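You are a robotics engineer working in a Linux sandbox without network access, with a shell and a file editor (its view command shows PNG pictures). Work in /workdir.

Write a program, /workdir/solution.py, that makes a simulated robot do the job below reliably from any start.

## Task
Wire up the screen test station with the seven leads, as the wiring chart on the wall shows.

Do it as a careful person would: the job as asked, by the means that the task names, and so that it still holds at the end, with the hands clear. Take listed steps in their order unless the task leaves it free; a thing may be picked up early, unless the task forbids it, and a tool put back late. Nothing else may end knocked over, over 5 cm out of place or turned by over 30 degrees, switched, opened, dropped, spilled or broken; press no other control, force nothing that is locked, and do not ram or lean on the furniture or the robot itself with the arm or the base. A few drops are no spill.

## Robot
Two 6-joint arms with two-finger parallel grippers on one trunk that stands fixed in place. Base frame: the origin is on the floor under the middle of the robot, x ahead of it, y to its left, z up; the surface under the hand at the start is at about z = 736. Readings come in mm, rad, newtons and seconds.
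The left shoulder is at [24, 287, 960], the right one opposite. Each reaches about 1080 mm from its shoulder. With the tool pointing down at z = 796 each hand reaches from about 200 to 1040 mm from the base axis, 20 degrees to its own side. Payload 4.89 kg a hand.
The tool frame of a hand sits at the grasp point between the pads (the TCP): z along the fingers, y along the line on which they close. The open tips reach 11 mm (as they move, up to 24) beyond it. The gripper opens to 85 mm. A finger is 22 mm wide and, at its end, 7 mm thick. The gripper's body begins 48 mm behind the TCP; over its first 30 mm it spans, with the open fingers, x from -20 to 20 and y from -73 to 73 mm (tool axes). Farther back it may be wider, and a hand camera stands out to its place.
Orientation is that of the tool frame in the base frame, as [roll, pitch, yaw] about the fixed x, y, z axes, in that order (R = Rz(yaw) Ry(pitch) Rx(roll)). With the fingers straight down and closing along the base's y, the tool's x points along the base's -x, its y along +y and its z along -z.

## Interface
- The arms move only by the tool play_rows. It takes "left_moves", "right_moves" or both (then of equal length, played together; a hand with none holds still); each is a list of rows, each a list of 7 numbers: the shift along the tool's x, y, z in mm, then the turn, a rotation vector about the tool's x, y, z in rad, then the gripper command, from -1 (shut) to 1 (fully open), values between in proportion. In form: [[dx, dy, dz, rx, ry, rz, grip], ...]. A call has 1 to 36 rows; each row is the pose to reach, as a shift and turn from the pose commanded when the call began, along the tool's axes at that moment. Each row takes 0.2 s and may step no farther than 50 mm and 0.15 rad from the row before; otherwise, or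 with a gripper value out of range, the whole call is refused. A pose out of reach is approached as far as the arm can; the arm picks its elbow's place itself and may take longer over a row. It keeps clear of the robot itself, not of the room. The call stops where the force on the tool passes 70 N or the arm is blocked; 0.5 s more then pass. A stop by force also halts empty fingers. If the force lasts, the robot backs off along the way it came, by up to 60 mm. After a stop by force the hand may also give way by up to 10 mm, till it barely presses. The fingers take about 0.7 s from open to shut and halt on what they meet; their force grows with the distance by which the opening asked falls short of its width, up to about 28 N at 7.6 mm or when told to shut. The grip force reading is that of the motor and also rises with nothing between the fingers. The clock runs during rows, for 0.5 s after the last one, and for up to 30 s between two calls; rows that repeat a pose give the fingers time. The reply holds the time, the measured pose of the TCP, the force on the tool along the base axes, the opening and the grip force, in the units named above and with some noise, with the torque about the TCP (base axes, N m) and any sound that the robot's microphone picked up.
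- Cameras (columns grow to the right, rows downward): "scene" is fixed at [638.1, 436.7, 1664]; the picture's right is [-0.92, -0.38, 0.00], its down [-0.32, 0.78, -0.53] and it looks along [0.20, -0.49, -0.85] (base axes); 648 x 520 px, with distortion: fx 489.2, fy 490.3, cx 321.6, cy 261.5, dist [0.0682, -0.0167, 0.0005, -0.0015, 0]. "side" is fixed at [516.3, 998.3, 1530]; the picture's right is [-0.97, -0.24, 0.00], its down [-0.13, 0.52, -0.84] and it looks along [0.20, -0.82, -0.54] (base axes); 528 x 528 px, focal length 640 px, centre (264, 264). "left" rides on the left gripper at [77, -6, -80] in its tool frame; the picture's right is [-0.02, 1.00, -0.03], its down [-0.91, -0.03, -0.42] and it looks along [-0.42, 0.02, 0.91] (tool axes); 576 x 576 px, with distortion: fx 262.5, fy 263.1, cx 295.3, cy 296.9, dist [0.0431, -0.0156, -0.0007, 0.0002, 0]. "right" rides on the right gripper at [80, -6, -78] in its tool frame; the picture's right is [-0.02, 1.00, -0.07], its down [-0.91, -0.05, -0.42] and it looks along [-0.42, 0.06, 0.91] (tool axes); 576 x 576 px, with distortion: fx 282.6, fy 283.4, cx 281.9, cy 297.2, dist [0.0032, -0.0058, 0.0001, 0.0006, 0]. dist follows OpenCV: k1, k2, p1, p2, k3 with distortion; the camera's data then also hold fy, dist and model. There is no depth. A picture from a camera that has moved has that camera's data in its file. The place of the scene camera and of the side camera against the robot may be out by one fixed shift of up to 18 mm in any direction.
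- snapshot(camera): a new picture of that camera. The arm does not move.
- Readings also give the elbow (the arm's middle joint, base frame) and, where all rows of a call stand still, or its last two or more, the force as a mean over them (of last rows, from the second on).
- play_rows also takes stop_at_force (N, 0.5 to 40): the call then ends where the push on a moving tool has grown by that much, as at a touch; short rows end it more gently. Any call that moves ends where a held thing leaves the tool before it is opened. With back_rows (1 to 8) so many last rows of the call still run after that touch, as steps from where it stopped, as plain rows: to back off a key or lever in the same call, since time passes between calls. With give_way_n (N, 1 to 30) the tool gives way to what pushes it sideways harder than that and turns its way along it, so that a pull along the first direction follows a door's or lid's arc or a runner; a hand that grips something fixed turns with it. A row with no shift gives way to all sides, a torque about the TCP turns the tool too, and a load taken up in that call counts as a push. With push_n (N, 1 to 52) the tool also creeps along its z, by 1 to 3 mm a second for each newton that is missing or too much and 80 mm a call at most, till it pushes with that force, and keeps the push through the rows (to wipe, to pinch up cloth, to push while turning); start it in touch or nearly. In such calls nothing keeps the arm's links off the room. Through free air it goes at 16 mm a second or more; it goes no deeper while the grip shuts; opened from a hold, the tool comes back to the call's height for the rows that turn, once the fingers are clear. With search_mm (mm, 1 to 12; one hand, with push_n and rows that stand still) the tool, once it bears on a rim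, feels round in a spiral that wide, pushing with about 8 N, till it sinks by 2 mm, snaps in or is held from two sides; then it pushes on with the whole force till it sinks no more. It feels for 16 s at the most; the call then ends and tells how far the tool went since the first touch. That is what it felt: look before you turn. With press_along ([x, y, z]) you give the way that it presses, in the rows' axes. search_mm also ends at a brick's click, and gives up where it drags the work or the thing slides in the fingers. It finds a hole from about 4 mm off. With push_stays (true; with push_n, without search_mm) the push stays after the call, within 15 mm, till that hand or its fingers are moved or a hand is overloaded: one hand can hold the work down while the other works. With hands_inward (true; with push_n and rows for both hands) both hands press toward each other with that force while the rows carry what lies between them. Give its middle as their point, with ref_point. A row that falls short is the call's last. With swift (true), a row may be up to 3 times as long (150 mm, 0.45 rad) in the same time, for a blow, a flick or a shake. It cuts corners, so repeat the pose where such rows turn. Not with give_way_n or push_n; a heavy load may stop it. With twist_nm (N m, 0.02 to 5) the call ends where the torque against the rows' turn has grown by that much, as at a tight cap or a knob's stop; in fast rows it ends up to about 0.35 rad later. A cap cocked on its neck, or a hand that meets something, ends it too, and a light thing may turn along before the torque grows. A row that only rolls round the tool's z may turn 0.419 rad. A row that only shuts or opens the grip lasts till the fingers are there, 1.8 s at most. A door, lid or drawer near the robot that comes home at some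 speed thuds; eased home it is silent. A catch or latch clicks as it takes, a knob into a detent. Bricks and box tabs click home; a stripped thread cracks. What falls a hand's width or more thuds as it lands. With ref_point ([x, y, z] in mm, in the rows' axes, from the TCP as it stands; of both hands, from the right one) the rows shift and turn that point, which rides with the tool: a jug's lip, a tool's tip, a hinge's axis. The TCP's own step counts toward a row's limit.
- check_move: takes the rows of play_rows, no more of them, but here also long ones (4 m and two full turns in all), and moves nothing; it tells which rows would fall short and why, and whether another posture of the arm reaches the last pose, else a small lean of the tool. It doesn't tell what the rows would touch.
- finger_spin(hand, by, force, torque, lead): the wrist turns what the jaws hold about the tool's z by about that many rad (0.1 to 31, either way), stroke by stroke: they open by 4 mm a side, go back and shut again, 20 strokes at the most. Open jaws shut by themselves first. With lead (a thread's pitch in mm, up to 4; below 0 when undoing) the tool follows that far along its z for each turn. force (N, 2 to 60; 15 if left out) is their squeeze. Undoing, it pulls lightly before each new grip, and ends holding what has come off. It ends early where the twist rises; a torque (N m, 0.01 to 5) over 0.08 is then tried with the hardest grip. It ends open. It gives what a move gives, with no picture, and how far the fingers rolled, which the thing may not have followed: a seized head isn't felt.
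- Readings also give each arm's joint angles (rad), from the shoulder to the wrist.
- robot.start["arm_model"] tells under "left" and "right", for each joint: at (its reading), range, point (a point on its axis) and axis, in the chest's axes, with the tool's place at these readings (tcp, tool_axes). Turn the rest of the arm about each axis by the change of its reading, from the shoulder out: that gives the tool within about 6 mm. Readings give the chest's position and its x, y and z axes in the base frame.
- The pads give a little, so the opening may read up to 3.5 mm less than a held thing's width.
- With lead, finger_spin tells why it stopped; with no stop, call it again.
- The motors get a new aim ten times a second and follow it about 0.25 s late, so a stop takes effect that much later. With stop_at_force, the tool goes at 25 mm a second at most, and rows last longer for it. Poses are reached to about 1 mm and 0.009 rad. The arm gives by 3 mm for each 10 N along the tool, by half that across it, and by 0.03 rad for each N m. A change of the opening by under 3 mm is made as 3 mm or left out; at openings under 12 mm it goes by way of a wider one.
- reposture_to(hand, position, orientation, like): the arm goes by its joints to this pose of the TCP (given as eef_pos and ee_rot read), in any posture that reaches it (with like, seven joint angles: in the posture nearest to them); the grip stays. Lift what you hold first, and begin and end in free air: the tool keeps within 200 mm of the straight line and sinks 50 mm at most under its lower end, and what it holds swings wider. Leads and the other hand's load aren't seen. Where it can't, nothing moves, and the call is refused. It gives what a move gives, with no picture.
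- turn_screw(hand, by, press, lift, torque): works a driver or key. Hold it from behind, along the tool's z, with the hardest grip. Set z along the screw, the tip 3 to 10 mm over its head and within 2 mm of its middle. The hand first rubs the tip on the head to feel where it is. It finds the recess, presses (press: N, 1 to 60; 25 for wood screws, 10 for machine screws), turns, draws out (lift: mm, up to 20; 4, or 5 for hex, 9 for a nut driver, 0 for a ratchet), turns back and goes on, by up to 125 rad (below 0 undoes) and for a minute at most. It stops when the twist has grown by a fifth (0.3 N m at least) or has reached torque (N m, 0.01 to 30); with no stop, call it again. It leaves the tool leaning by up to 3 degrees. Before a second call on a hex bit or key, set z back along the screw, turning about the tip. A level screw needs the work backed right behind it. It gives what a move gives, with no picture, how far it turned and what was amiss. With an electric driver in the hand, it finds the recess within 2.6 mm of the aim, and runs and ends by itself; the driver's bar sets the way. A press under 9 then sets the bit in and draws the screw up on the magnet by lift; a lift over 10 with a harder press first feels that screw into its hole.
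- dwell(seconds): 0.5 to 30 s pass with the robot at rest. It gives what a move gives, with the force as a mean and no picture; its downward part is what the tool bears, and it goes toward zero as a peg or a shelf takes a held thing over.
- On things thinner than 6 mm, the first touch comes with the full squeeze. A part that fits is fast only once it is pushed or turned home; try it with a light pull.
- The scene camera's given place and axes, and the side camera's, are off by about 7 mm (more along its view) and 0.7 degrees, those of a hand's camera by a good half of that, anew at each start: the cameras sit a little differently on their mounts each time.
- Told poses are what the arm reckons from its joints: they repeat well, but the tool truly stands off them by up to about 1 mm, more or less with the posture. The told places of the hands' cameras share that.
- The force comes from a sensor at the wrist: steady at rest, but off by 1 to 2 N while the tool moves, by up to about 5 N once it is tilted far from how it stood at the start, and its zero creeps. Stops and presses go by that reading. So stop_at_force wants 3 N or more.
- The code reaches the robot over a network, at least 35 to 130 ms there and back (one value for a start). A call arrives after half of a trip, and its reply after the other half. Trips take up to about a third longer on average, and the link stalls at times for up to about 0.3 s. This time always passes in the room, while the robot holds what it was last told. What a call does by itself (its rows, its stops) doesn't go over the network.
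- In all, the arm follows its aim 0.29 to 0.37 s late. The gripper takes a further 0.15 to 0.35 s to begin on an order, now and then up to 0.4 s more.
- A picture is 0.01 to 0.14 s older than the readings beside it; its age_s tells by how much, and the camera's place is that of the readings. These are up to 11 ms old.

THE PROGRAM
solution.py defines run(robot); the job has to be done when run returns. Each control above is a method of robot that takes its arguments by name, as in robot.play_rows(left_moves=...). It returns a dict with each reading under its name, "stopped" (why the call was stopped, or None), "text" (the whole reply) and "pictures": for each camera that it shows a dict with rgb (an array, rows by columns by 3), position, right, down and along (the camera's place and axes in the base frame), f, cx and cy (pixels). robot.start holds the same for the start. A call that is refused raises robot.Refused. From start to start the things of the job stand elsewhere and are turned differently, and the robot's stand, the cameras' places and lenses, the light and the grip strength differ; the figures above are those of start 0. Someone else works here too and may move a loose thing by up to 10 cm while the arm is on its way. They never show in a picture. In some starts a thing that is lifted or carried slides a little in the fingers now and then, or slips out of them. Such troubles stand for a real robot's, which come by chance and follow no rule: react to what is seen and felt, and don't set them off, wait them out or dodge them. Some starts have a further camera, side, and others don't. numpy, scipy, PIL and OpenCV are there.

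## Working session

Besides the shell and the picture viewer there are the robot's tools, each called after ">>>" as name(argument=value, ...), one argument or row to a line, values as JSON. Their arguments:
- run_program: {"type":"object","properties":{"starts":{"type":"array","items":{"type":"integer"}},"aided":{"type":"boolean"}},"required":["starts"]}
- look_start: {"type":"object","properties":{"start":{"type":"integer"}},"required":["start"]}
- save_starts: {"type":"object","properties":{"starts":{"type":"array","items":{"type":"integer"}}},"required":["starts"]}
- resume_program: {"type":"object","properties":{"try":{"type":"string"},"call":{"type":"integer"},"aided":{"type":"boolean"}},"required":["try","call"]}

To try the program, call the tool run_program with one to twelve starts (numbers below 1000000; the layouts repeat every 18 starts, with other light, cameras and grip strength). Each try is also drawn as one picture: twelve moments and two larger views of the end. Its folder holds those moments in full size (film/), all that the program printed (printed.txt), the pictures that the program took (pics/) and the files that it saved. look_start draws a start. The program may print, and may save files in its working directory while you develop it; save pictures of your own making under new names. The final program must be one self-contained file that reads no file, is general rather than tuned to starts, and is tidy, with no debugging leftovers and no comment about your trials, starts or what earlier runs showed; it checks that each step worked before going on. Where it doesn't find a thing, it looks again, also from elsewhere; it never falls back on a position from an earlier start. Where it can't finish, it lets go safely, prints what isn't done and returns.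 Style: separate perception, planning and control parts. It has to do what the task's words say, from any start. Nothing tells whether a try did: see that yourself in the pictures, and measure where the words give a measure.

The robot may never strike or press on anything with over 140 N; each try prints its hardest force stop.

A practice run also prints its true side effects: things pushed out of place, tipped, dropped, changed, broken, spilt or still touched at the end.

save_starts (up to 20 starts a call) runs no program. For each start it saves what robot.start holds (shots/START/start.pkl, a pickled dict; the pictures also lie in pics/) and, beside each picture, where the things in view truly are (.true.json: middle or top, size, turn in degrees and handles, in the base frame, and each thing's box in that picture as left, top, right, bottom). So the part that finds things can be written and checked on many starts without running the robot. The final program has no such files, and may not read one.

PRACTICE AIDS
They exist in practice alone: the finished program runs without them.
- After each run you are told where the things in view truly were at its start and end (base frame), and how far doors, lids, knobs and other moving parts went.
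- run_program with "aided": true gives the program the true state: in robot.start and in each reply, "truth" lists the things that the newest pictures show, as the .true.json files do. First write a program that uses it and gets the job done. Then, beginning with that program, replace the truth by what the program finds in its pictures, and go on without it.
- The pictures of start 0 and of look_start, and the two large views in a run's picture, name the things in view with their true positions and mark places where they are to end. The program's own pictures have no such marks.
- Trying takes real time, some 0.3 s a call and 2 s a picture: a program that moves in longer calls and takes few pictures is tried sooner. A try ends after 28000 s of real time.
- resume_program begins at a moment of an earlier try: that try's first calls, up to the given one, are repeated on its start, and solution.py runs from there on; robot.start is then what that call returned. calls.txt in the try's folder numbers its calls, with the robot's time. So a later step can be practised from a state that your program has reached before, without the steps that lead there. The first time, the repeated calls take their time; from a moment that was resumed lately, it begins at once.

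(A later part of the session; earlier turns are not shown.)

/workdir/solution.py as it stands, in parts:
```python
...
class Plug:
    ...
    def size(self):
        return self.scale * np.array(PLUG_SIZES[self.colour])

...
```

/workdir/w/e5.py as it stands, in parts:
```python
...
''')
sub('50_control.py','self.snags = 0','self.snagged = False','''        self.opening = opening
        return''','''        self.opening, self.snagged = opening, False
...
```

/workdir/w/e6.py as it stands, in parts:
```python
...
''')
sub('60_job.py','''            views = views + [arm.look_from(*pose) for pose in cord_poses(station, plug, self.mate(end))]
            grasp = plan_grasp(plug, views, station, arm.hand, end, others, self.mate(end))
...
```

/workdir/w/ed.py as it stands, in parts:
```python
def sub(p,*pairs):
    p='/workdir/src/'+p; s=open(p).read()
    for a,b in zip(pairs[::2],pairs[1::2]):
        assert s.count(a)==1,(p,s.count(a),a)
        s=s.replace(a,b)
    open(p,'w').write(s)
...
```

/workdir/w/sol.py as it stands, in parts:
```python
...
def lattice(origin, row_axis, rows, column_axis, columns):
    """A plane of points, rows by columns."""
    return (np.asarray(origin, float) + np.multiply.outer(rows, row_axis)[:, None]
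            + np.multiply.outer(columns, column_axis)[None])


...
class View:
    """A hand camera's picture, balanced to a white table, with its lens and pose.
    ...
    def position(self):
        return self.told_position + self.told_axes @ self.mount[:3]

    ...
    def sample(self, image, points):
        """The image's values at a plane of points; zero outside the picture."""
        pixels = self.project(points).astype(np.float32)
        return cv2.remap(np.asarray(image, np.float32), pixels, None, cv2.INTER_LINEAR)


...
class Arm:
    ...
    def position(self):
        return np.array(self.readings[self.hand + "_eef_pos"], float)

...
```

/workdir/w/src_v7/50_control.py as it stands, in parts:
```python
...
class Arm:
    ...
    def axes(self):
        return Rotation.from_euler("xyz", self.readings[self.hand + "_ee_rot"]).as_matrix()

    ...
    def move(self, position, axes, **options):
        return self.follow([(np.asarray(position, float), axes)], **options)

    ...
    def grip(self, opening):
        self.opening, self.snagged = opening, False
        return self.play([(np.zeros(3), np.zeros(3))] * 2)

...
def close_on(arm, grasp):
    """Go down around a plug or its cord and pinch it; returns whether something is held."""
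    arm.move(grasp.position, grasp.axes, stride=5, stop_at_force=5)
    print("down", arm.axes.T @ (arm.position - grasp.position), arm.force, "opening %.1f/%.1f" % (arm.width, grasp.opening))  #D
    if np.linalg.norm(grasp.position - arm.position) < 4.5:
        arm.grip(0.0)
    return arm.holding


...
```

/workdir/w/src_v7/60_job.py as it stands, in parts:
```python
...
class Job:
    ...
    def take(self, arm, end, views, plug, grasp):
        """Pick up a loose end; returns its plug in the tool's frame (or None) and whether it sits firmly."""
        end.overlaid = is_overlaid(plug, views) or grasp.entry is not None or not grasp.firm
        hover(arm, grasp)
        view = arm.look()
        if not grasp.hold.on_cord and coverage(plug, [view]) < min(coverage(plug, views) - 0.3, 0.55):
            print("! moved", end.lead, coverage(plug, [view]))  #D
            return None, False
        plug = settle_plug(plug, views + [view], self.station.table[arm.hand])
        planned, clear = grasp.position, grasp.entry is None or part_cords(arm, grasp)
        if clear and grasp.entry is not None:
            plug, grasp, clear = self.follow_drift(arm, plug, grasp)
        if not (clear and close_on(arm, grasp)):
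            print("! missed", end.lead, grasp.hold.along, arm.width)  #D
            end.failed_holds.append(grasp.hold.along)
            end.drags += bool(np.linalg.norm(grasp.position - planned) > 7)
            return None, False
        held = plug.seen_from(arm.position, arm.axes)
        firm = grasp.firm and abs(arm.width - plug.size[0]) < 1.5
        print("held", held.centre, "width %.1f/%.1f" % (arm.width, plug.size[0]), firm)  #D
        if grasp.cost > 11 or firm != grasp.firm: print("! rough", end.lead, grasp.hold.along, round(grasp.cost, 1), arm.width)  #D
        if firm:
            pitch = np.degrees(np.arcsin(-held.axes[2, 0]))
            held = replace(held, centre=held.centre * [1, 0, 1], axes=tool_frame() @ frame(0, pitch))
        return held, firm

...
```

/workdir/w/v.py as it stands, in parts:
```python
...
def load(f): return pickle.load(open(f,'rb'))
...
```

```bash
cd /workdir && python3 - <<'E'
import glob,re,numpy as np
for f in sorted(glob.glob('runs/029*_start*/debug.txt')+glob.glob('runs/037*_start*/debug.txt')):
    L=open(f).read().splitlines()
    for i,l in enumerate(L):
        m=re.search(r'down \[\s*(\S+)\s+(\S+)\s+([^\s\]]+)\s*\] \[([^\]]*)\]',l)
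        if m and float(m[3])<-3.3:
            print(f.split('/')[1],l[:90],'|',L[i+1][:80])
E
grep -n -B8 -A22 'down \[ 0.1 -0.1 -3.4\]' runs/037_start60/debug.txt | cut -c1-220
```

```text
029_start34 [459 709s] down [ 0.2  3.  -6.5] [1.8 3.9 1.1] opening 20.8/18.5 | [459 709s] ! missed ('green', 'meter') -3 20.8
029_start34 [650 1026s] down [-0.9 -1.  -4.7] [-2.3 -0.7  1.4] opening 26.9/26.6 | [650 1026s] ! missed ('blue', 'B') -6.5 26.9
029_start40 [2357 3699s] down [  0.6   0.6 -13.2] [-0.9  2.6  2.1] opening 26.5/26.2 | [2357 3699s] ! missed ('blue', 'B') 13 26.5
029_start40 [2653 4206s] down [ -0.6  -0.1 -13.2] [-0.1  0.2  1.8] opening 15.1/15.0 | [2653 4206s] ! missed ('yellow', 'A') -51.5 15.1
029_start40 [2681 4251s] down [ -0.    0.6 -11. ] [-2.4  0.4  2.3] opening 14.9/15.0 | [2681 4251s] ! missed ('yellow', 'A') -51.5 14.9
029_start40 [2714 4302s] down [ 0.1 -0.5 -9.5] [-3.2 -0.5  1.3] opening 15.1/15.0 | [2714 4302s] ! missed ('yellow', 'A') -51.5 15.1
029_start40 [2742 4347s] down [ -0.2  -0.3 -21.2] [-1.  -1.9  2.3] opening 14.9/15.0 | [2742 4347s] ! missed ('yellow', 'A') -27.5 14.9
029_start40 [2772 4393s] down [  0.6  -9.1 -25.2] [-2.1 -3.1  0.7] opening 15.9/15.0 | [2772 4393s] ! missed ('yellow', 'A') -35.5 15.9
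029_start40 [2804 4441s] down [ -0.3  -0.4 -19. ] [-1.7 -0.8  2. ] opening 14.9/15.0 | [2804 4441s] ! missed ('yellow', 'A') -35.5 14.9
029_start40 [2925 4655s] down [-0.6  0.5 -5.9] [-0.9 -1.4  0. ] opening 21.9/22.3 | [2925 4655s] ! missed ('yellow', 'A') -10 21.9
029_start40 [3016 4811s] down [-1.4 -0.4 -9.3] [ 1.2 -0.6  3.2] opening 27.3/26.9 | [3016 4811s] ! missed ('blue', 'B') 5 27.3
029_start41 [363 535s] down [-0.1 -0.7 -3.7] [-3.5 -0.5  2. ] opening 25.5/26.3 | [364 537s] ! missed ('blue', 'A') -6.5 0.0
029_start46 [828 1292s] down [-0.8 -2.8 -3.9] [-5.1 -0.7  2.1] opening 15.6/15.0 | [828 1292s] ! missed ('green', 'meter') -35.5 15.6
029_start46 [861 1344s] down [-0.6 -0.3 -3.5] [-2.4 -2.1  2.9] opening 14.8/15.0 | [862 1345s] ! missed ('green', 'meter') -107.5 0.0
029_start46 [1128 1772s] down [ -0.7   0.4 -10.4] [0.5 0.2 2.8] opening 14.8/15.0 | [1128 1772s] ! missed ('green', 'meter') -83.5 14.8
029_start46 [1393 2209s] down [-0.9 -0.1 -4.8] [1.4 0.5 3.4] opening 15.2/15.0 | [1393 2209s] ! missed ('green', 'meter') -83.5 15.2
029_start46 [1977 3134s] down [-1.1  0.4 -5.1] [-0.4  0.2  1.5] opening 19.9/19.3 | [2001 3169s] seat red 8.6 [-0.7  0.8  0. ] q 0.60 c 0.93
029_start46 [2009 3185s] down [-0.4  0.4 -7.6] [-0.3 -0.3  1.1] opening 19.9/19.3 | [2033 3220s] seat red 8.5 [-2.4 -3.2  0. ] q 0.67 c 0.95
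037_start51 [850 1376s] down [ 0.1  0.  -8.8] [0.4 0.1 1.5] opening 20.0/19.5 | [850 1376s] ! missed ('yellow', 'B') -3 20.0
037_start57 [1063 1697s] down [-0.6 -0.6 -9.7] [-0.9  0.6  2.8] opening 22.8/23.3 | [1063 1697s] ! missed ('yellow', 'B') -3 22.8
037_start60 [444 693s] down [ 0.1 -0.1 -3.4] [-1.4  0.2 -0.1] opening 16.0/15.5 | [445 694s] held [-9.7  0.  26.8] width 10.5/11.3 True
037_start66 [271 387s] down [  0.7   0.3 -11.8] [-4.7  4.4  1.4] opening 26.4/25.8 | [271 387s] ! missed ('blue', 'A') -10 26.4
037_start82 [905 1462s] down [-0.2 -0.8 -7.5] [ 0.3 -0.4  1.7] opening 15.6/15.4 | [905 1462s] ! missed ('green', 'meter') -6.5 15.6
225-[438 682s] guess 3 [(6.3, 0, 0.87)]
226-[438 682s] covered []
227-[438 682s] grasps False -3:13.8/4.4 -6:12.0/4.1 -10:10.3/3.1 5:18.6/11.4 13:13.8/10.9 -27:8.3/8.5 -35:7.9/8.7 -43:38.0/10.2 -51:81.3/17.7 -59:133.8/23.8 -67:159.1/30.5 -75:166.3/27.7 -83:167.0/25.7 -91:167.2/32.5 -99
228-[438 682s] plug [ -57.1 -238.1    6.3] [-7.1  0.4  0. ] 0.87 hold -10 True 3.1 [  0.   20.  -12.4]
229-[440 685s] settle green dz -0.06 [-7.   0.7  0. ] 0.973 0.89
230-[442 691s] parted [  0.   20.  -12.4] [-1.2  1.  -1.4]
231-[443 691s] drift [0. 0. 0.] 0
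232-[444 693s]    >> stopped in row 4 (right hand): the force on the tool changed by as much as was asked; the commanded pose now lies on the row's line, as far along as the tool got [-1.4  0.2 -0.1] None
233:[444 693s] down [ 0.1 -0.1 -3.4] [-1.4  0.2 -0.1] opening 16.0/15.5
234-[445 694s] held [-9.7  0.  26.8] width 10.5/11.3 True
235-[449 707s] inhand [ 0.3  0.1 -0.1] 0.45 [-1.3 -0.7  0.3] 0.6 10.5
236-[450 708s]    push [-17.1   0.5  -0.1] [0. 0. 0.] 10.5 False
237-[451 709s]    push [-16.   -0.5  -0.3] [-0.2  0.6 -0.7] 10.5 False
238-[452 710s]    push [-14.3  -0.1   0.8] [ 0.4  0.4 -0.6] 10.5 False
239-[453 711s]    push [-12.9   0.1  -0.2] [ 0.7 -0.9 -0.6] 10.5 False
240-[454 712s]    push [-11.8   0.3  -0. ] [ 0.8 -0.1 -0.6] 10.5 False
241-[455 713s]    push [-10.4   0.1  -0.2] [-1.5 -1.  -0.2] 10.5 False
242-[456 714s]    push [-8.9  0.3 -0.1] [-2.5 -1.4 -0.1] 10.5 False
243-[457 715s]    push [-7.3  0.2 -0.4] [-2.8 -1.3 -0.1] 10.5 False
244-[458 716s]    push [-6.1  0.3 -0.4] [-4.3  0.3 -0.3] 10.5 False
245-[459 717s]    push [-5.7  0.5 -0.4] [-5.6  0.3  0.1] 10.5 False
246-[460 718s]    push [-4.7  0.3 -0.5] [-7.2  0.1  0.5] 10.5 False
247-[461 719s]    push [-3.6  0.5 -0.5] [-7.8 -0.2  0.7] 10.5 False
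248-[462 720s]    >> stopped in row 1 (right hand): the force on the tool passed its limit at 70 N (the readings are from after the stop); the commanded pose is now the measured one [-0.4 -0.1  7.1] None
249-[462 720s]    push [-0.7  0.8  3.9] [ 1.1 -0.3  7.5] 0.0 False
250-[464 722s]    rest [-1.   1.   3.8] [-0.2  1.5  2.5]
251-[464 722s] ! no click green [ 0.7 -0.8 -3.9] -1
252-[480 746s] FILLED 11111100010000
253-[480 746s] survey 7 rB(-143,-77,7|94) bB(-71,-25,22|93) yB(-142,-316,-75|95) yB(-99,-291,-59|92) bB(-43,-136,-22|91) rB(-88,-169,0|91) gm(-64,-261,-7|91) extra []
254-[480 746s] ! STEP press green lead meter in the pattern generator right
255-[486 758s] ! stuck [-2.   0.3  0.2] [0.9 1.9 0. ] 0.91
```

```bash
cd /workdir/w && python3 - <<'E'
from ed import *
sub('50_control.py','''    """Go down around a plug or its cord and pinch it; returns whether something is held."""
    arm.move(grasp.position, grasp.axes, stride=5, stop_at_force=5)
    print("down", arm.axes.T @ (arm.position - grasp.position), arm.force, "opening %.1f/%.1f" % (arm.width, grasp.opening))  #D
    if np.linalg.norm(grasp.position - arm.position) < 4.5:
        arm.grip(0.0)
''','''    """Go down around a plug or its cord, once more if that ends just short, and pinch it.
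    Returns whether something is held."""
    for _ in range(2):
        arm.move(grasp.position, grasp.axes, stride=5, stop_at_force=5)
        print("down", arm.axes.T @ (arm.position - grasp.position), arm.force, "opening %.1f/%.1f" % (arm.width, grasp.opening))  #D
        short = np.linalg.norm(grasp.position - arm.position)
        if not 1.5 < short < 4.5:
            break
    if short < 4.5:
        arm.grip(0.0)
''')
sub('60_job.py','''        firm = grasp.firm and abs(arm.width - plug.size[0]) < 1.5
''','''        deep = np.linalg.norm(grasp.position - arm.position) < (2.5 if plug.is_round else 3.5)
        firm = grasp.firm and deep and abs(arm.width - plug.size[0]) < 1.5
''')
E
cd /workdir && cp -r src w/src_v8 && python3 w/build.py && python3 w/build.py final && python3 - <<'E'
import ast,re,collections
s=open('/workdir/solution.py').read()
t=ast.parse(s)
print(len(s.splitlines()),'lines; long:',[(i+1,len(l)) for i,l in enumerate(s.splitlines()) if len(l)>120])
words=collections.Counter(re.findall(r'[A-Za-z_]\w*',s))
defs=set()
for n in ast.walk(t):
    if isinstance(n,(ast.FunctionDef,ast.ClassDef)): defs.add(n.name)
    if isinstance(n,ast.Attribute) and isinstance(n.ctx,ast.Store): defs.add(n.attr)
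    if isinstance(n,ast.AnnAssign): defs.add(n.target.id)
for n in t.body:
    if isinstance(n,ast.Assign):
        defs.update(x.id for x in n.targets if isinstance(x,ast.Name))
    if isinstance(n,(ast.Import,ast.ImportFrom)):
        defs.update(a.asname or a.name for a in n.names)
print('unused',[d for d in defs if words[d]<2])
for f in ast.walk(t):
    if isinstance(f,ast.FunctionDef):
        st={n.id for n in ast.walk(f) if isinstance(n,ast.Name) and isinstance(n.ctx,ast.Store)}|{a.arg for a in f.args.args}
        ld={n.id for n in ast.walk(f) if isinstance(n,ast.Name) and isinstance(n.ctx,ast.Load)}
        if st-ld-{'_','self'}: print(f.name,st-ld-{'_','self'})
print([l.strip()[:80] for l in s.splitlines() if 'print(' in l or 'open(' in l or 'truth' in l or '#D' in l])
E
grep -n '#' solution.py | grep -v -- '-----' | cut -c1-140; grep -n -i -E 'start[s ]|trial|earlier run' solution.py | cut -c1-150
```

```text
1785 lines; long: []
unused ['run', '__str__']
['print("Not done: the station\'s sockets were not found, so no lead is plugged in.', 'print("Not done:", "; ".join(map(str, self.unfinished())))', 'print("All seven leads are plugged in as the chart shows.")', 'print("Stopped, because the robot refused a call:", refusal)']
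18:# With the table balanced to white: each colour's range of hues, its saturation on a lead,
19:# and its chroma on a label in the shade.
24:# The wiring chart: each device's sockets from left to right. Equal entries share a lead.
35:# Geometry
38:WRIST_LENGTH = 242.0    # from the TCP back to the wrist
188:# Perception: the devices' front panels
288:    patch[::2, ::2] += 0.01     # a faint grain, so that a blank area matches nothing
345:# Perception: plugs and cords
350:# Width and height of each plug's body, and the length of its metal tip.
604:# Perception: the station and what lies before it
857:# Planning
860:LEAN = 12.0             # forward lean of the fingers, which keeps the hand off the devices
861:MOST_LEAN = 24.0        # of the fingers against a plug, beyond which the camera would meet the cords
862:TURN_LIMIT = 115.0      # how far the wrist turns the tool from straight ahead
863:TRAVEL_HEIGHT = 135.0   # of the TCP over the table, clear of the devices
864:CARRY_HEIGHT = 62.0     # of a held plug over the table, clear of the plugs that are in
865:CORD_LENGTH = 440.0     # between the middles of a lead's plugs
866:CORD_SLACK = 320.0      # how far a lead's ends may be apart without a pull
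867:STIFF_LENGTH = 88.0     # of a cord, within which its plug follows the hand like a rigid thing
868:LOOP_DEPTH = 228.0      # how far from the devices a plugged lead hangs
869:TWIST_HEIGHT = 200.0    # of a held plug over the table, at which its cord hangs down from it
870:WALL_ROOM = 70.0        # how far the wrist may pass the last socket toward the side wall
1241:# Control
1244:PINCH_FORCE = 19.0      # N; the push that a plug takes without sliding in the fingers
1245:PRESS_FORCE = 50.0      # N; the hardest push on a plug's back
1483:# The job
462:        change = optimize.least_squares(lambda trial: np.append(mismatch(moved(trial), rims, blur), trial),
1133:    and the stiff start of each seated plug's cord."""
```

>>> run_program(
  starts=[90,91,92,93,94,95,96,97,98,99,100,101],
)

```text
start 90: the simulator could not run this start; take another

start 91: the simulator could not run this start; take another

start 92: the simulator could not run this start; take another

start 93: the simulator could not run this start; take another

start 94: the simulator could not run this start; take another

start 95: the simulator could not run this start; take another

start 96: the simulator could not run this start; take another

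start 97: the simulator could not run this start; take another

start 98: the simulator could not run this start; take another

start 99: the simulator could not run this start; take another

start 100: the simulator could not run this start; take another

start 101: the simulator could not run this start; take another
```

```bash
cd /workdir && ls -la runs | tail -16; for d in runs/038*; do echo $d; ls $d | head; ls $d/pics 2>/dev/null | wc -l; tail -2 $d/calls.txt 2>/dev/null | cut -c1-200; cat $d/printed.txt 2>/dev/null | head; done; df -h /workdir /tmp; du -sh runs; free -m; ps aux --sort=-%mem | head -5
```

```text
drwxr-xr-x   4 agent agent 4096 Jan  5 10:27 037_start76
drwxr-xr-x   4 agent agent 4096 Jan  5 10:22 037_start80
drwxr-xr-x   4 agent agent 4096 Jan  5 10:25 037_start82
drwxr-xr-x   4 agent agent 4096 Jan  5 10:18 037_start85
drwxr-xr-x   4 agent agent 4096 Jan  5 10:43 038_start100
drwxr-xr-x   4 agent agent 4096 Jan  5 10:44 038_start101
drwxr-xr-x   4 agent agent 4096 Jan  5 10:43 038_start90
drwxr-xr-x   4 agent agent 4096 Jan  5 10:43 038_start91
drwxr-xr-x   4 agent agent 4096 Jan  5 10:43 038_start92
drwxr-xr-x   4 agent agent 4096 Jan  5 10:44 038_start93
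drwxr-xr-x   4 agent agent 4096 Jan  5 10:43 038_start94
drwxr-xr-x   4 agent agent 4096 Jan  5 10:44 038_start95
drwxr-xr-x   4 agent agent 4096 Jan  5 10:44 038_start96
drwxr-xr-x   4 agent agent 4096 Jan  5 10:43 038_start97
drwxr-xr-x   4 agent agent 4096 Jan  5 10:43 038_start98
drwxr-xr-x   4 agent agent 4096 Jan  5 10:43 038_start99
runs/038_start100
pics
printed.txt
solution.py
488
runs/038_start101
pics
printed.txt
solution.py
404
runs/038_start90
pics
printed.txt
solution.py
476
runs/038_start91
pics
printed.txt
solution.py
486
runs/038_start92
pics
printed.txt
solution.py
416
runs/038_start93
pics
printed.txt
solution.py
386
runs/038_start94
pics
printed.txt
solution.py
608
runs/038_start95
pics
printed.txt
solution.py
400
runs/038_start96
pics
printed.txt
solution.py
414
runs/038_start97
pics
printed.txt
solution.py
434
runs/038_start98
pics
printed.txt
solution.py
498
runs/038_start99
pics
printed.txt
solution.py
382
Filesystem      Size  Used Avail Use% Mounted on
/dev/vda        252G   26G   56G  32% /
/dev/vda        252G   26G   56G  32% /
24G	runs
               total        used        free      shared  buff/cache   available
Mem:            3984         419        3550          13         277        3564
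Swap:              0           0           0
USER       PID %CPU %MEM    VSZ   RSS TTY      STAT START   TIME COMMAND
root         1  0.5  0.3  67632 15180 ?        S<Ll Jan04   7:39 /process_api --firecracker-init --addr 0.0.0.0:2024 --max-ws-buffer-size 32768 --block-local-connections --log-vsock-port 5002 --control-vsock-port 5001 --listen-vsock-port 2024 --tcp-readiness-only --auth-required
agent     4594  0.0  0.1   7112  4220 ?        R    12:39   0:00 ps aux --sort=-%mem
agent      449  0.0  0.0   6300  3484 ?        Ss   Jan04   0:00 bash /dev/fd/3
```

```bash
cd /workdir && python3 - <<'E'
import glob,os,time
import numpy as np
for d in sorted(glob.glob('runs/03[78]_start*')):
    fs=sorted(glob.glob(d+'/pics/*.png'),key=os.path.getmtime)
    ts=np.array([os.path.getmtime(f) for f in fs])
    g=np.diff(ts)
    f=lambda t: time.strftime('%H:%M:%S',time.gmtime(t))
    print(d,len(fs),f(ts[0]),f(ts[-1]),os.path.basename(fs[-1]),'maxgap %.0f at %s'%(g.max(),f(ts[g.argmax()])),'median %.1f'%np.median(g), 'printed',f(os.path.getmtime(d+'/printed.txt')), os.path.getsize(d+'/printed.txt'))
E
ls -la runs/038_start90 runs/037_start56 runs/037_start57; df -i /workdir
```

```text
runs/037_start51 387 00:00:00 00:00:00 1191_left.png maxgap 0 at 00:00:00 median 0.0 printed 10:26:48 94
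runs/037_start56 197 00:00:00 00:00:00 604_right.png maxgap 0 at 00:00:00 median 0.0 printed 09:24:47 0
runs/037_start57 543 00:00:00 00:00:00 719_right.png maxgap 0 at 00:00:00 median 0.0 printed 10:35:59 94
runs/037_start58 491 00:00:00 00:00:00 1410_right.png maxgap 0 at 00:00:00 median 0.0 printed 10:34:30 94
runs/037_start59 445 00:00:00 00:00:00 1390_right.png maxgap 0 at 00:00:00 median 0.0 printed 10:25:34 94
runs/037_start60 398 00:00:00 00:00:00 636_right.png maxgap 0 at 00:00:00 median 0.0 printed 10:29:24 94
runs/037_start64 390 00:00:00 00:00:00 835_right.png maxgap 0 at 00:00:00 median 0.0 printed 10:22:38 94
runs/037_start66 423 00:00:00 00:00:00 835_right.png maxgap 0 at 00:00:00 median 0.0 printed 10:27:33 94
runs/037_start76 474 00:00:00 00:00:00 1390_right.png maxgap 0 at 00:00:00 median 0.0 printed 10:27:06 94
runs/037_start80 380 00:00:00 00:00:00 501_left.png maxgap 0 at 00:00:00 median 0.0 printed 10:22:08 94
runs/037_start82 389 00:00:00 00:00:00 604_right.png maxgap 0 at 00:00:00 median 0.0 printed 10:24:37 94
runs/037_start85 291 00:00:00 00:00:00 835_right.png maxgap 0 at 00:00:00 median 0.0 printed 10:18:13 92
runs/038_start100 244 00:00:00 00:00:00 719_right.png maxgap 0 at 00:00:00 median 0.0 printed 10:43:24 0
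runs/038_start101 202 00:00:00 00:00:00 719_right.png maxgap 0 at 00:00:00 median 0.0 printed 10:44:34 0
runs/038_start90 238 00:00:00 00:00:00 238_right.png maxgap 0 at 00:00:00 median 0.0 printed 10:43:23 0
runs/038_start91 243 00:00:00 00:00:00 604_right.png maxgap 0 at 00:00:00 median 0.0 printed 10:43:24 0
runs/038_start92 208 00:00:00 00:00:00 045_right.png maxgap 0 at 00:00:00 median 0.0 printed 10:43:58 0
runs/038_start93 193 00:00:00 00:00:00 636_right.png maxgap 0 at 00:00:00 median 0.0 printed 10:44:38 0
runs/038_start94 304 00:00:00 00:00:00 501_left.png maxgap 0 at 00:00:00 median 0.0 printed 10:43:57 0
runs/038_start95 200 00:00:00 00:00:00 045_right.png maxgap 0 at 00:00:00 median 0.0 printed 10:44:37 0
runs/038_start96 207 00:00:00 00:00:00 045_right.png maxgap 0 at 00:00:00 median 0.0 printed 10:44:38 0
runs/038_start97 217 00:00:00 00:00:00 604_right.png maxgap 0 at 00:00:00 median 0.0 printed 10:43:23 0
runs/038_start98 249 00:00:00 00:00:00 238_right.png maxgap 0 at 00:00:00 median 0.0 printed 10:43:59 0
runs/038_start99 191 00:00:00 00:00:00 084_left.png maxgap 0 at 00:00:00 median 0.0 printed 10:43:57 0
runs/037_start56:
total 85220
drwxr-xr-x   4 agent agent     4096 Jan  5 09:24 .
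drwxr-xr-x 124 agent agent     4096 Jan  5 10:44 ..
drwxr-xr-x   2 agent agent    36864 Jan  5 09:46 .link
-rw-r--r--   1 agent agent    27520 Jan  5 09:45 debug.txt
-rw-r--r--   1 agent agent 87058027 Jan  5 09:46 log.pkl
drwxr-xr-x   2 agent agent    20480 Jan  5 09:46 pics
-rw-r--r--   1 agent agent        0 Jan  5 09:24 printed.txt
-rw-r--r--   1 agent agent    94699 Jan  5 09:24 solution.py

runs/037_start57:
total 236000
drwxr-xr-x   4 agent agent      4096 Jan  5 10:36 .
drwxr-xr-x 124 agent agent      4096 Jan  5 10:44 ..
-rw-r--r--   1 agent agent     36534 Jan  1  1970 calls.txt
-rw-r--r--   1 agent agent     71112 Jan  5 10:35 debug.txt
drwxr-xr-x   2 agent agent      4096 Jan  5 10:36 film
-rw-r--r--   1 agent agent   1246343 Jan  1  1970 film.png
-rw-r--r--   1 agent agent 240136668 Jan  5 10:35 log.pkl
drwxr-xr-x   2 agent agent     36864 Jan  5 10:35 pics
-rw-r--r--   1 agent agent        94 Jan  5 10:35 printed.txt
-rw-r--r--   1 agent agent     94699 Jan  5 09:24 solution.py

runs/038_start90:
total 156
drwxr-xr-x   4 agent agent  4096 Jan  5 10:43 .
drwxr-xr-x 124 agent agent  4096 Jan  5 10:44 ..
drwxr-xr-x   2 agent agent 36864 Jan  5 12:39 .link
drwxr-xr-x   2 agent agent 20480 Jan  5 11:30 pics
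-rw-r--r--   1 agent agent     0 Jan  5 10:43 printed.txt
-rw-r--r--   1 agent agent 88227 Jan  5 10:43 solution.py
Filesystem       Inodes  IUsed    IFree IUse% Mounted on
/dev/vda       16777216 102784 16674432    1% /
```

```bash
cd /workdir && python3 - <<'E'
import glob,os,time
import numpy as np
for d in sorted(glob.glob('runs/038_start*')+['runs/037_start56','runs/037_start57']):
    fs=sorted(glob.glob(d+'/pics/*.png'),key=os.path.getctime)
    ts=np.array([os.path.getctime(f) for f in fs])
    g=np.diff(ts)
    f=lambda t: time.strftime('%H:%M:%S',time.gmtime(t))
    print(d,len(fs),f(ts[0]),f(ts[-1]),os.path.basename(fs[-1]),'maxgap %.0f at %s'%(g.max(),f(ts[g.argmax()])),'median %.1f'%np.median(g))
E
```

```text
runs/037_start56 197 09:24:47 09:46:52 698_left.png maxgap 86 at 09:44:56 median 2.1
runs/037_start57 543 09:24:48 10:35:56 1693_right.png maxgap 1251 at 09:47:05 median 2.0
runs/038_start100 244 10:43:24 11:09:13 814_left.png maxgap 229 at 11:05:24 median 2.0
runs/038_start101 202 10:44:34 11:19:53 766_left.png maxgap 235 at 11:12:34 median 2.1
runs/038_start90 238 10:43:23 11:30:11 854_right.png maxgap 525 at 11:21:26 median 2.2
runs/038_start91 243 10:43:24 11:41:31 847_left.png maxgap 689 at 11:30:02 median 2.0
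runs/038_start92 208 10:43:58 11:16:29 737_left.png maxgap 240 at 11:12:29 median 2.0
runs/038_start93 193 10:44:38 11:05:13 734_right.png maxgap 44 at 10:51:05 median 2.1
runs/038_start94 304 10:43:58 11:18:48 872_left.png maxgap 240 at 11:12:29 median 2.0
runs/038_start95 200 10:44:37 12:07:48 681_left.png maxgap 1010 at 11:50:57 median 2.1
runs/038_start96 207 10:44:38 11:54:28 750_left.png maxgap 727 at 11:42:21 median 2.1
runs/038_start97 217 10:43:23 11:40:57 796_right.png maxgap 647 at 11:30:11 median 2.1
runs/038_start98 249 10:43:59 11:10:21 802_left.png maxgap 220 at 11:05:15 median 2.0
runs/038_start99 191 10:43:57 11:49:50 728_left.png maxgap 732 at 11:37:38 median 2.2
```

>>> run_program(
  starts=[108,109,110,111,112],
)

```text
start 108: the program ran to its end; ended at 1490 s after 1010 calls; force stops 0; side effects: none; picture: runs/039_start108/film.png
truly, at the start (base frame, mm): blue video lead middle [684.0, 284.0, 739.0]; blue plug middle [809.0, 279.0, 742.0], turned -95.0 degrees; blue plug middle [801.0, 254.0, 742.0], turned -94.0 degrees; red power lead middle [625.0, 155.0, 739.0]; red plug middle [728.0, 182.0, 742.0], turned -81.0 degrees; red plug middle [755.0, 101.0, 742.0], turned -121.0 degrees; yellow touch lead middle [658.0, 74.0, 739.0]; yellow plug middle [786.0, 45.0, 741.0], turned -113.0 degrees; yellow plug middle [760.0, 18.0, 741.0], turned -107.0 degrees; blue video lead middle [636.0, 1.0, 739.0]; blue plug middle [776.0, -26.0, 742.0], turned -103.0 degrees; blue plug middle [718.0, -64.0, 742.0], turned -105.0 degrees; red power lead middle [577.0, -153.0, 739.0]; red plug middle [702.0, -127.0, 742.0], turned -81.0 degrees; red plug middle [694.0, -153.0, 742.0], turned -73.0 degrees; green meter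 lead middle [610.0, -232.0, 740.0]
truly, at the end (base frame, mm): blue video lead middle [714.0, 129.0, 755.0]; blue plug middle [834.0, 212.0, 775.0], turned -94.0 degrees; blue plug middle [822.0, 52.0, 775.0], turned -93.0 degrees; red power lead middle [722.0, 142.0, 755.0]; red plug middle [837.0, 253.0, 775.0], turned -93.0 degrees; red plug middle [820.0, 13.0, 775.0], turned -94.0 degrees; yellow touch lead middle [708.0, 131.0, 753.0]; yellow plug middle [831.0, 172.0, 775.0], turned -94.0 degrees; yellow plug middle [825.0, 91.0, 775.0], turned -94.0 degrees; blue video lead middle [696.0, -163.0, 752.0]; blue plug middle [814.0, -66.0, 775.0], turned -94.0 degrees; blue plug middle [801.0, -266.0, 775.0], turned -94.0 degrees; red power lead middle [710.0, -159.0, 757.0]; red plug middle [817.0, -27.0, 775.0], turned -94.0 degrees; red plug middle [798.0, -307.0, 775.0], turned -94.0 degrees; green meter lead middle [718.0, -257.0, 761.0]
All seven leads are plugged in as the chart shows.

start 109: the program ran to its end; ended at 1804 s after 1177 calls; force stops 0; side effects: none; picture: runs/039_start109/film.png
truly, at the start (base frame, mm): blue video lead middle [659.0, 208.0, 752.0]; blue plug middle [763.0, 281.0, 755.0], turned -53.0 degrees; blue plug middle [781.0, 214.0, 755.0], turned -84.0 degrees; red power lead middle [640.0, 58.0, 753.0]; red plug middle [748.0, 127.0, 755.0], turned -66.0 degrees; red plug middle [759.0, 79.0, 755.0], turned -68.0 degrees; yellow touch lead middle [617.0, 37.0, 753.0]; yellow plug middle [733.0, 22.0, 755.0], turned -116.0 degrees; yellow plug middle [734.0, -21.0, 754.0], turned -106.0 degrees; blue video lead middle [626.0, -97.0, 752.0]; blue plug middle [746.0, -85.0, 755.0],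 turned -105.0 degrees; blue plug middle [745.0, -114.0, 755.0], turned -76.0 degrees; red power lead middle [605.0, -204.0, 752.0]; red plug middle [703.0, -172.0, 755.0], turned -107.0 degrees; red plug middle [744.0, -241.0, 755.0], turned -107.0 degrees; green meter lead middle [575.0, -287.0, 753.0]
truly, at the end (base frame, mm): blue video lead middle [725.0, 118.0, 766.0]; blue plug middle [847.0, 189.0, 787.0], turned -95.0 degrees; blue plug middle [833.0, 28.0, 787.0], turned -95.0 degrees; red power lead middle [733.0, 117.0, 770.0]; red plug middle [850.0, 228.0, 787.0], turned -93.0 degrees; red plug middle [830.0, -11.0, 787.0], turned -94.0 degrees; yellow touch lead middle [721.0, 126.0, 768.0]; yellow plug middle [843.0, 149.0, 787.0], turned -96.0 degrees; yellow plug middle [836.0, 67.0, 787.0], turned -95.0 degrees; blue video lead middle [709.0, -162.0, 767.0]; blue plug middle [823.0, -89.0, 787.0], turned -95.0 degrees; blue plug middle [806.0, -289.0, 788.0], turned -96.0 degrees; red power lead middle [717.0, -176.0, 767.0]; red plug middle [827.0, -51.0, 787.0], turned -94.0 degrees; red plug middle [802.0, -328.0, 787.0], turned -98.0 degrees; green meter lead middle [700.0, -280.0, 767.0]
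All seven leads are plugged in as the chart shows.

start 110: the program ran to its end; ended at 1497 s after 1006 calls; force stops 0; side effects: none; picture: runs/039_start110/film.png
truly, at the start (base frame, mm): blue video lead middle [580.0, 300.0, 751.0]; blue plug middle [675.0, 395.0, 754.0], turned -42.0 degrees; blue plug middle [676.0, 341.0, 754.0], turned -36.0 degrees; red power lead middle [700.0, 184.0, 754.0]; red plug middle [801.0, 250.0, 754.0], turned -93.0 degrees; red plug middle [824.0, 196.0, 754.0], turned -71.0 degrees; yellow touch lead middle [630.0, 181.0, 752.0]; yellow plug middle [725.0, 77.0, 754.0], turned -169.0 degrees; yellow plug middle [640.0, 72.0, 753.0], turned -144.0 degrees; blue video lead middle [609.0, -14.0, 752.0]; blue plug middle [730.0, 14.0, 754.0], turned -88.0 degrees; blue plug middle [731.0, -32.0, 754.0], turned -88.0 degrees; red power lead middle [543.0, -55.0, 754.0]; red plug middle [667.0, -76.0, 755.0], turned -123.0 degrees; red plug middle [642.0, -123.0, 754.0], turned -89.0 degrees; green meter lead middle [676.0, -152.0, 751.0]
truly, at the end (base frame, mm): blue video lead middle [707.0, 233.0, 770.0]; blue plug middle [814.0, 285.0, 786.0], turned -90.0 degrees; blue plug middle [813.0, 123.0, 786.0], turned -91.0 degrees; red power lead middle [707.0, 200.0, 770.0]; red plug middle [814.0, 325.0, 786.0], turned -90.0 degrees; red plug middle [813.0, 84.0, 786.0], turned -91.0 degrees; yellow touch lead middle [695.0, 197.0, 769.0]; yellow plug middle [813.0, 246.0, 786.0], turned -90.0 degrees; yellow plug middle [813.0, 161.0, 787.0], turned -90.0 degrees; blue video lead middle [721.0, -61.0, 774.0]; blue plug middle [812.0, 6.0, 786.0], turned -91.0 degrees; blue plug middle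 [810.0, -194.0, 786.0], turned -91.0 degrees; red power lead middle [725.0, -115.0, 766.0]; red plug middle [812.0, 45.0, 786.0], turned -89.0 degrees; red plug middle [810.0, -235.0, 786.0], turned -90.0 degrees; green meter lead middle [721.0, -177.0, 770.0]
All seven leads are plugged in as the chart shows.

start 111: the program ran to its end; ended at 2479 s after 1571 calls; force stops 0; side effects: none; picture: runs/039_start111/film.png
truly, at the start (base frame, mm): blue video lead middle [692.0, 251.0, 738.0]; blue plug middle [756.0, 341.0, 738.0], turned -33.0 degrees; blue plug middle [825.0, 292.0, 738.0], turned -75.0 degrees; red power lead middle [638.0, 227.0, 735.0]; red plug middle [758.0, 192.0, 739.0], turned -117.0 degrees; red plug middle [737.0, 151.0, 739.0], turned -117.0 degrees; yellow touch lead middle [715.0, 115.0, 735.0]; yellow plug middle [832.0, 133.0, 738.0], turned -98.0 degrees; yellow plug middle [841.0, 75.0, 738.0], turned -101.0 degrees; blue video lead middle [711.0, 37.0, 735.0]; blue plug middle [841.0, 14.0, 738.0], turned -124.0 degrees; blue plug middle [811.0, -19.0, 738.0], turned -102.0 degrees; red power lead middle [669.0, -95.0, 736.0]; red plug middle [793.0, -77.0, 739.0], turned -93.0 degrees; red plug middle [791.0, -122.0, 739.0], turned -95.0 degrees; green meter lead middle [682.0, -137.0, 736.0]
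truly, at the end (base frame, mm): blue video lead middle [741.0, 199.0, 753.0]; blue plug middle [852.0, 283.0, 772.0], turned -85.0 degrees; blue plug middle [863.0, 125.0, 772.0], turned -86.0 degrees; red power lead middle [751.0, 197.0, 753.0]; red plug middle [849.0, 324.0, 772.0], turned -85.0 degrees; red plug middle [867.0, 84.0, 772.0], turned -86.0 degrees; yellow touch lead middle [737.0, 201.0, 751.0]; yellow plug middle [855.0, 242.0, 772.0], turned -86.0 degrees; yellow plug middle [860.0, 165.0, 772.0], turned -86.0 degrees; blue video lead middle [768.0, -99.0, 755.0]; blue plug middle [872.0, 4.0, 772.0], turned -86.0 degrees; blue plug middle [887.0, -195.0, 772.0], turned -86.0 degrees; red power lead middle [782.0, -112.0, 766.0]; red plug middle [870.0, 44.0, 772.0], turned -86.0 degrees; red plug middle [890.0, -237.0, 773.0], turned -87.0 degrees; green meter lead middle [791.0, -178.0, 764.0]
All seven leads are plugged in as the chart shows.

start 112: the program ran to its end; ended at 3284 s after 2040 calls; force stops 0; side effects: none; picture: runs/039_start112/film.png
truly, at the start (base frame, mm): blue video lead middle [609.0, 255.0, 743.0]; blue plug middle [691.0, 275.0, 744.0], turned -138.0 degrees; blue plug middle [748.0, 249.0, 744.0], turned -87.0 degrees; red power lead middle [628.0, 218.0, 741.0]; red plug middle [743.0, 154.0, 745.0], turned -127.0 degrees; red plug middle [717.0, 151.0, 745.0], turned -115.0 degrees; yellow touch lead middle [557.0, 34.0, 743.0]; yellow plug middle [676.0, 62.0, 744.0], turned -84.0 degrees; yellow plug middle [674.0, 56.0, 753.0], turned -69.0 degrees; blue video lead middle [611.0, -5.0, 743.0]; blue plug middle [730.0, -41.0, 744.0], turned -113.0 degrees; blue plug middle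 [709.0, -81.0, 744.0], turned -116.0 degrees; red power lead middle [606.0, -219.0, 741.0]; red plug middle [677.0, -140.0, 745.0], turned -16.0 degrees; red plug middle [741.0, -194.0, 745.0], turned -64.0 degrees; green meter lead middle [520.0, -245.0, 741.0]
truly, at the end (base frame, mm): blue video lead middle [653.0, 129.0, 754.0]; blue plug middle [761.0, 228.0, 776.0], turned -87.0 degrees; blue plug middle [770.0, 67.0, 776.0], turned -87.0 degrees; red power lead middle [672.0, 112.0, 759.0]; red plug middle [759.0, 268.0, 777.0], turned -85.0 degrees; red plug middle [772.0, 28.0, 777.0], turned -87.0 degrees; yellow touch lead middle [658.0, 158.0, 759.0]; yellow plug middle [763.0, 188.0, 777.0], turned -86.0 degrees; yellow plug middle [767.0, 106.0, 777.0], turned 93.0 degrees; blue video lead middle [674.0, -176.0, 760.0]; blue plug middle [776.0, -50.0, 777.0], turned -86.0 degrees; blue plug middle [786.0, -250.0, 777.0], turned -89.0 degrees; red power lead middle [686.0, -157.0, 758.0]; red plug middle [774.0, -11.0, 777.0], turned -87.0 degrees; red plug middle [789.0, -291.0, 777.0], turned -88.0 degrees; green meter lead middle [682.0, -251.0, 757.0]
All seven leads are plugged in as the chart shows.
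```

```bash
cd /workdir && ls runs/039_start108/film && tail -4 runs/039_start108/calls.txt && ls runs/039_start108/pics/*.png | sort -t/ -k4 -n | tail -22 | xargs -n1 basename | tr '\n' ' '; python3 -c "
from PIL import Image;import glob
for f in sorted(glob.glob('runs/039_start108/film/*.png'))[-4:]+['runs/039_start108/film.png']: print(f,Image.open(f).size)"; cat runs/039_start108/pics/$(ls runs/039_start108/pics | grep json | sort -n | tail -3 | head -1)
```

```text
00_0s.png
01_50s.png
02_96s.png
03_157s.png
04_220s.png
05_350s.png
06_497s.png
07_724s.png
08_858s.png
09_1058s.png
10_1240s.png
11_1490s.png
1007 1485.7 s play_rows
1008 1485.8 s snapshot
1009 1489.5 s play_rows
1010 1489.5 s snapshot
1029_right.png 1031_right.png 1033_right.png 1035_left.png 1038_left.png 1040_left.png 1042_left.png 1044_left.png 1046_left.png 1048_left.png 1050_left.png 1052_left.png 1054_left.png 1056_left.png 1058_right.png 1060_right.png 1062_right.png 1064_right.png 1066_right.png 1068_right.png 1070_right.png 1072_right.png runs/039_start108/film/08_858s.png (640, 400)
runs/039_start108/film/09_1058s.png (640, 400)
runs/039_start108/film/10_1240s.png (640, 400)
runs/039_start108/film/11_1490s.png (640, 400)
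runs/039_start108/film.png (1280, 1000)
{"position": [779.1, -70.8, 931.1], "right": [0.0679, 0.9961, -0.057], "down": [0.8448, -0.027, 0.5343], "along": [0.5306, -0.0844, -0.8434], "f": 283.6, "cx": 290.8, "cy": 277.5, "fy": 283.4, "dist": [0.071, -0.0156, -0.0, 0.0012, 0], "model": "radial", "age_s": 0.037}
```

View /workdir/runs/039_start112/film.png

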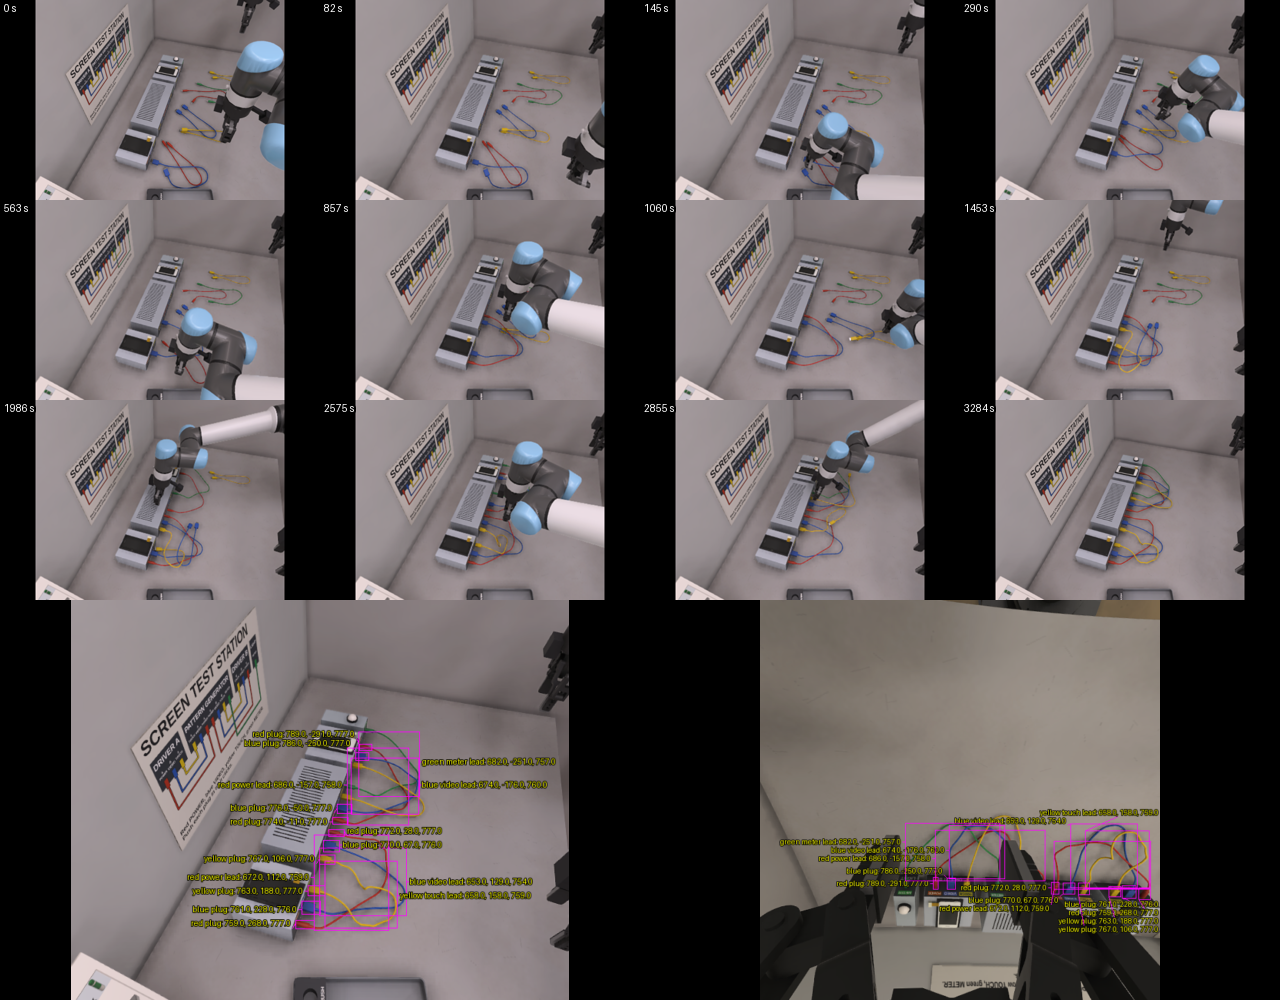

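```bash
cd /workdir/w && cat > fin.py <<'E'
import sys,glob,json,os
import numpy as np,cv2
from PIL import Image
import sol
rows=[]
for d in sys.argv[1:]:
    fs=sorted(glob.glob(d+'/pics/*.png'),key=lambda f:int(os.path.basename(f).split('_')[0]))[-26:]
    V=[]
    for f in fs:
        p=json.load(open(f[:-4]+'.json')); p['rgb']=np.array(Image.open(f).convert('RGB'))
        V.append(sol.View(p,np.zeros(6)))
    z=min(v.position[2] for v in V)
    V=[v for v in V if v.position[2]<z+15]
    P=np.array([v.position for v in V])
    left=np.linalg.svd((P-P.mean(0))[:,:2])[2][0]; left=np.append(left*np.sign(left[1]),0)
    ahead=np.cross(left,[0,0,1.])
    l=(P-P.mean(0))@left
    top=l.max()-70
    tiles=[]
    for lane in (0,40,80,160,200,240,280,320,360,400,480,520,560,635):
        c=P.mean(0)+(top-lane)*left+48*ahead+[0,0,38.8-195]
        v=min(V,key=lambda v:np.linalg.norm(v.position-c))
        pts=sol.lattice(c,ahead,np.arange(26,-52,-0.4),left,np.arange(21,-21,-0.4))
        t=np.clip(v.sample(v.rgb,pts)*190,0,255).astype(np.uint8); t[:,-2:]=255
        tiles.append(t)
    r=np.hstack(tiles); r[-3:]=255
    cv2.putText(r,d.split('start')[-1],(4,18),0,0.6,(255,255,0),2)
    rows.append(r); print(d,len(V))
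Image.fromarray(np.vstack(rows)).save('o.png')
E
python3 fin.py ../runs/039_start*
```

```text
../runs/039_start108 17
../runs/039_start109 17
../runs/039_start110 17
../runs/039_start111 1
../runs/039_start112 17
```

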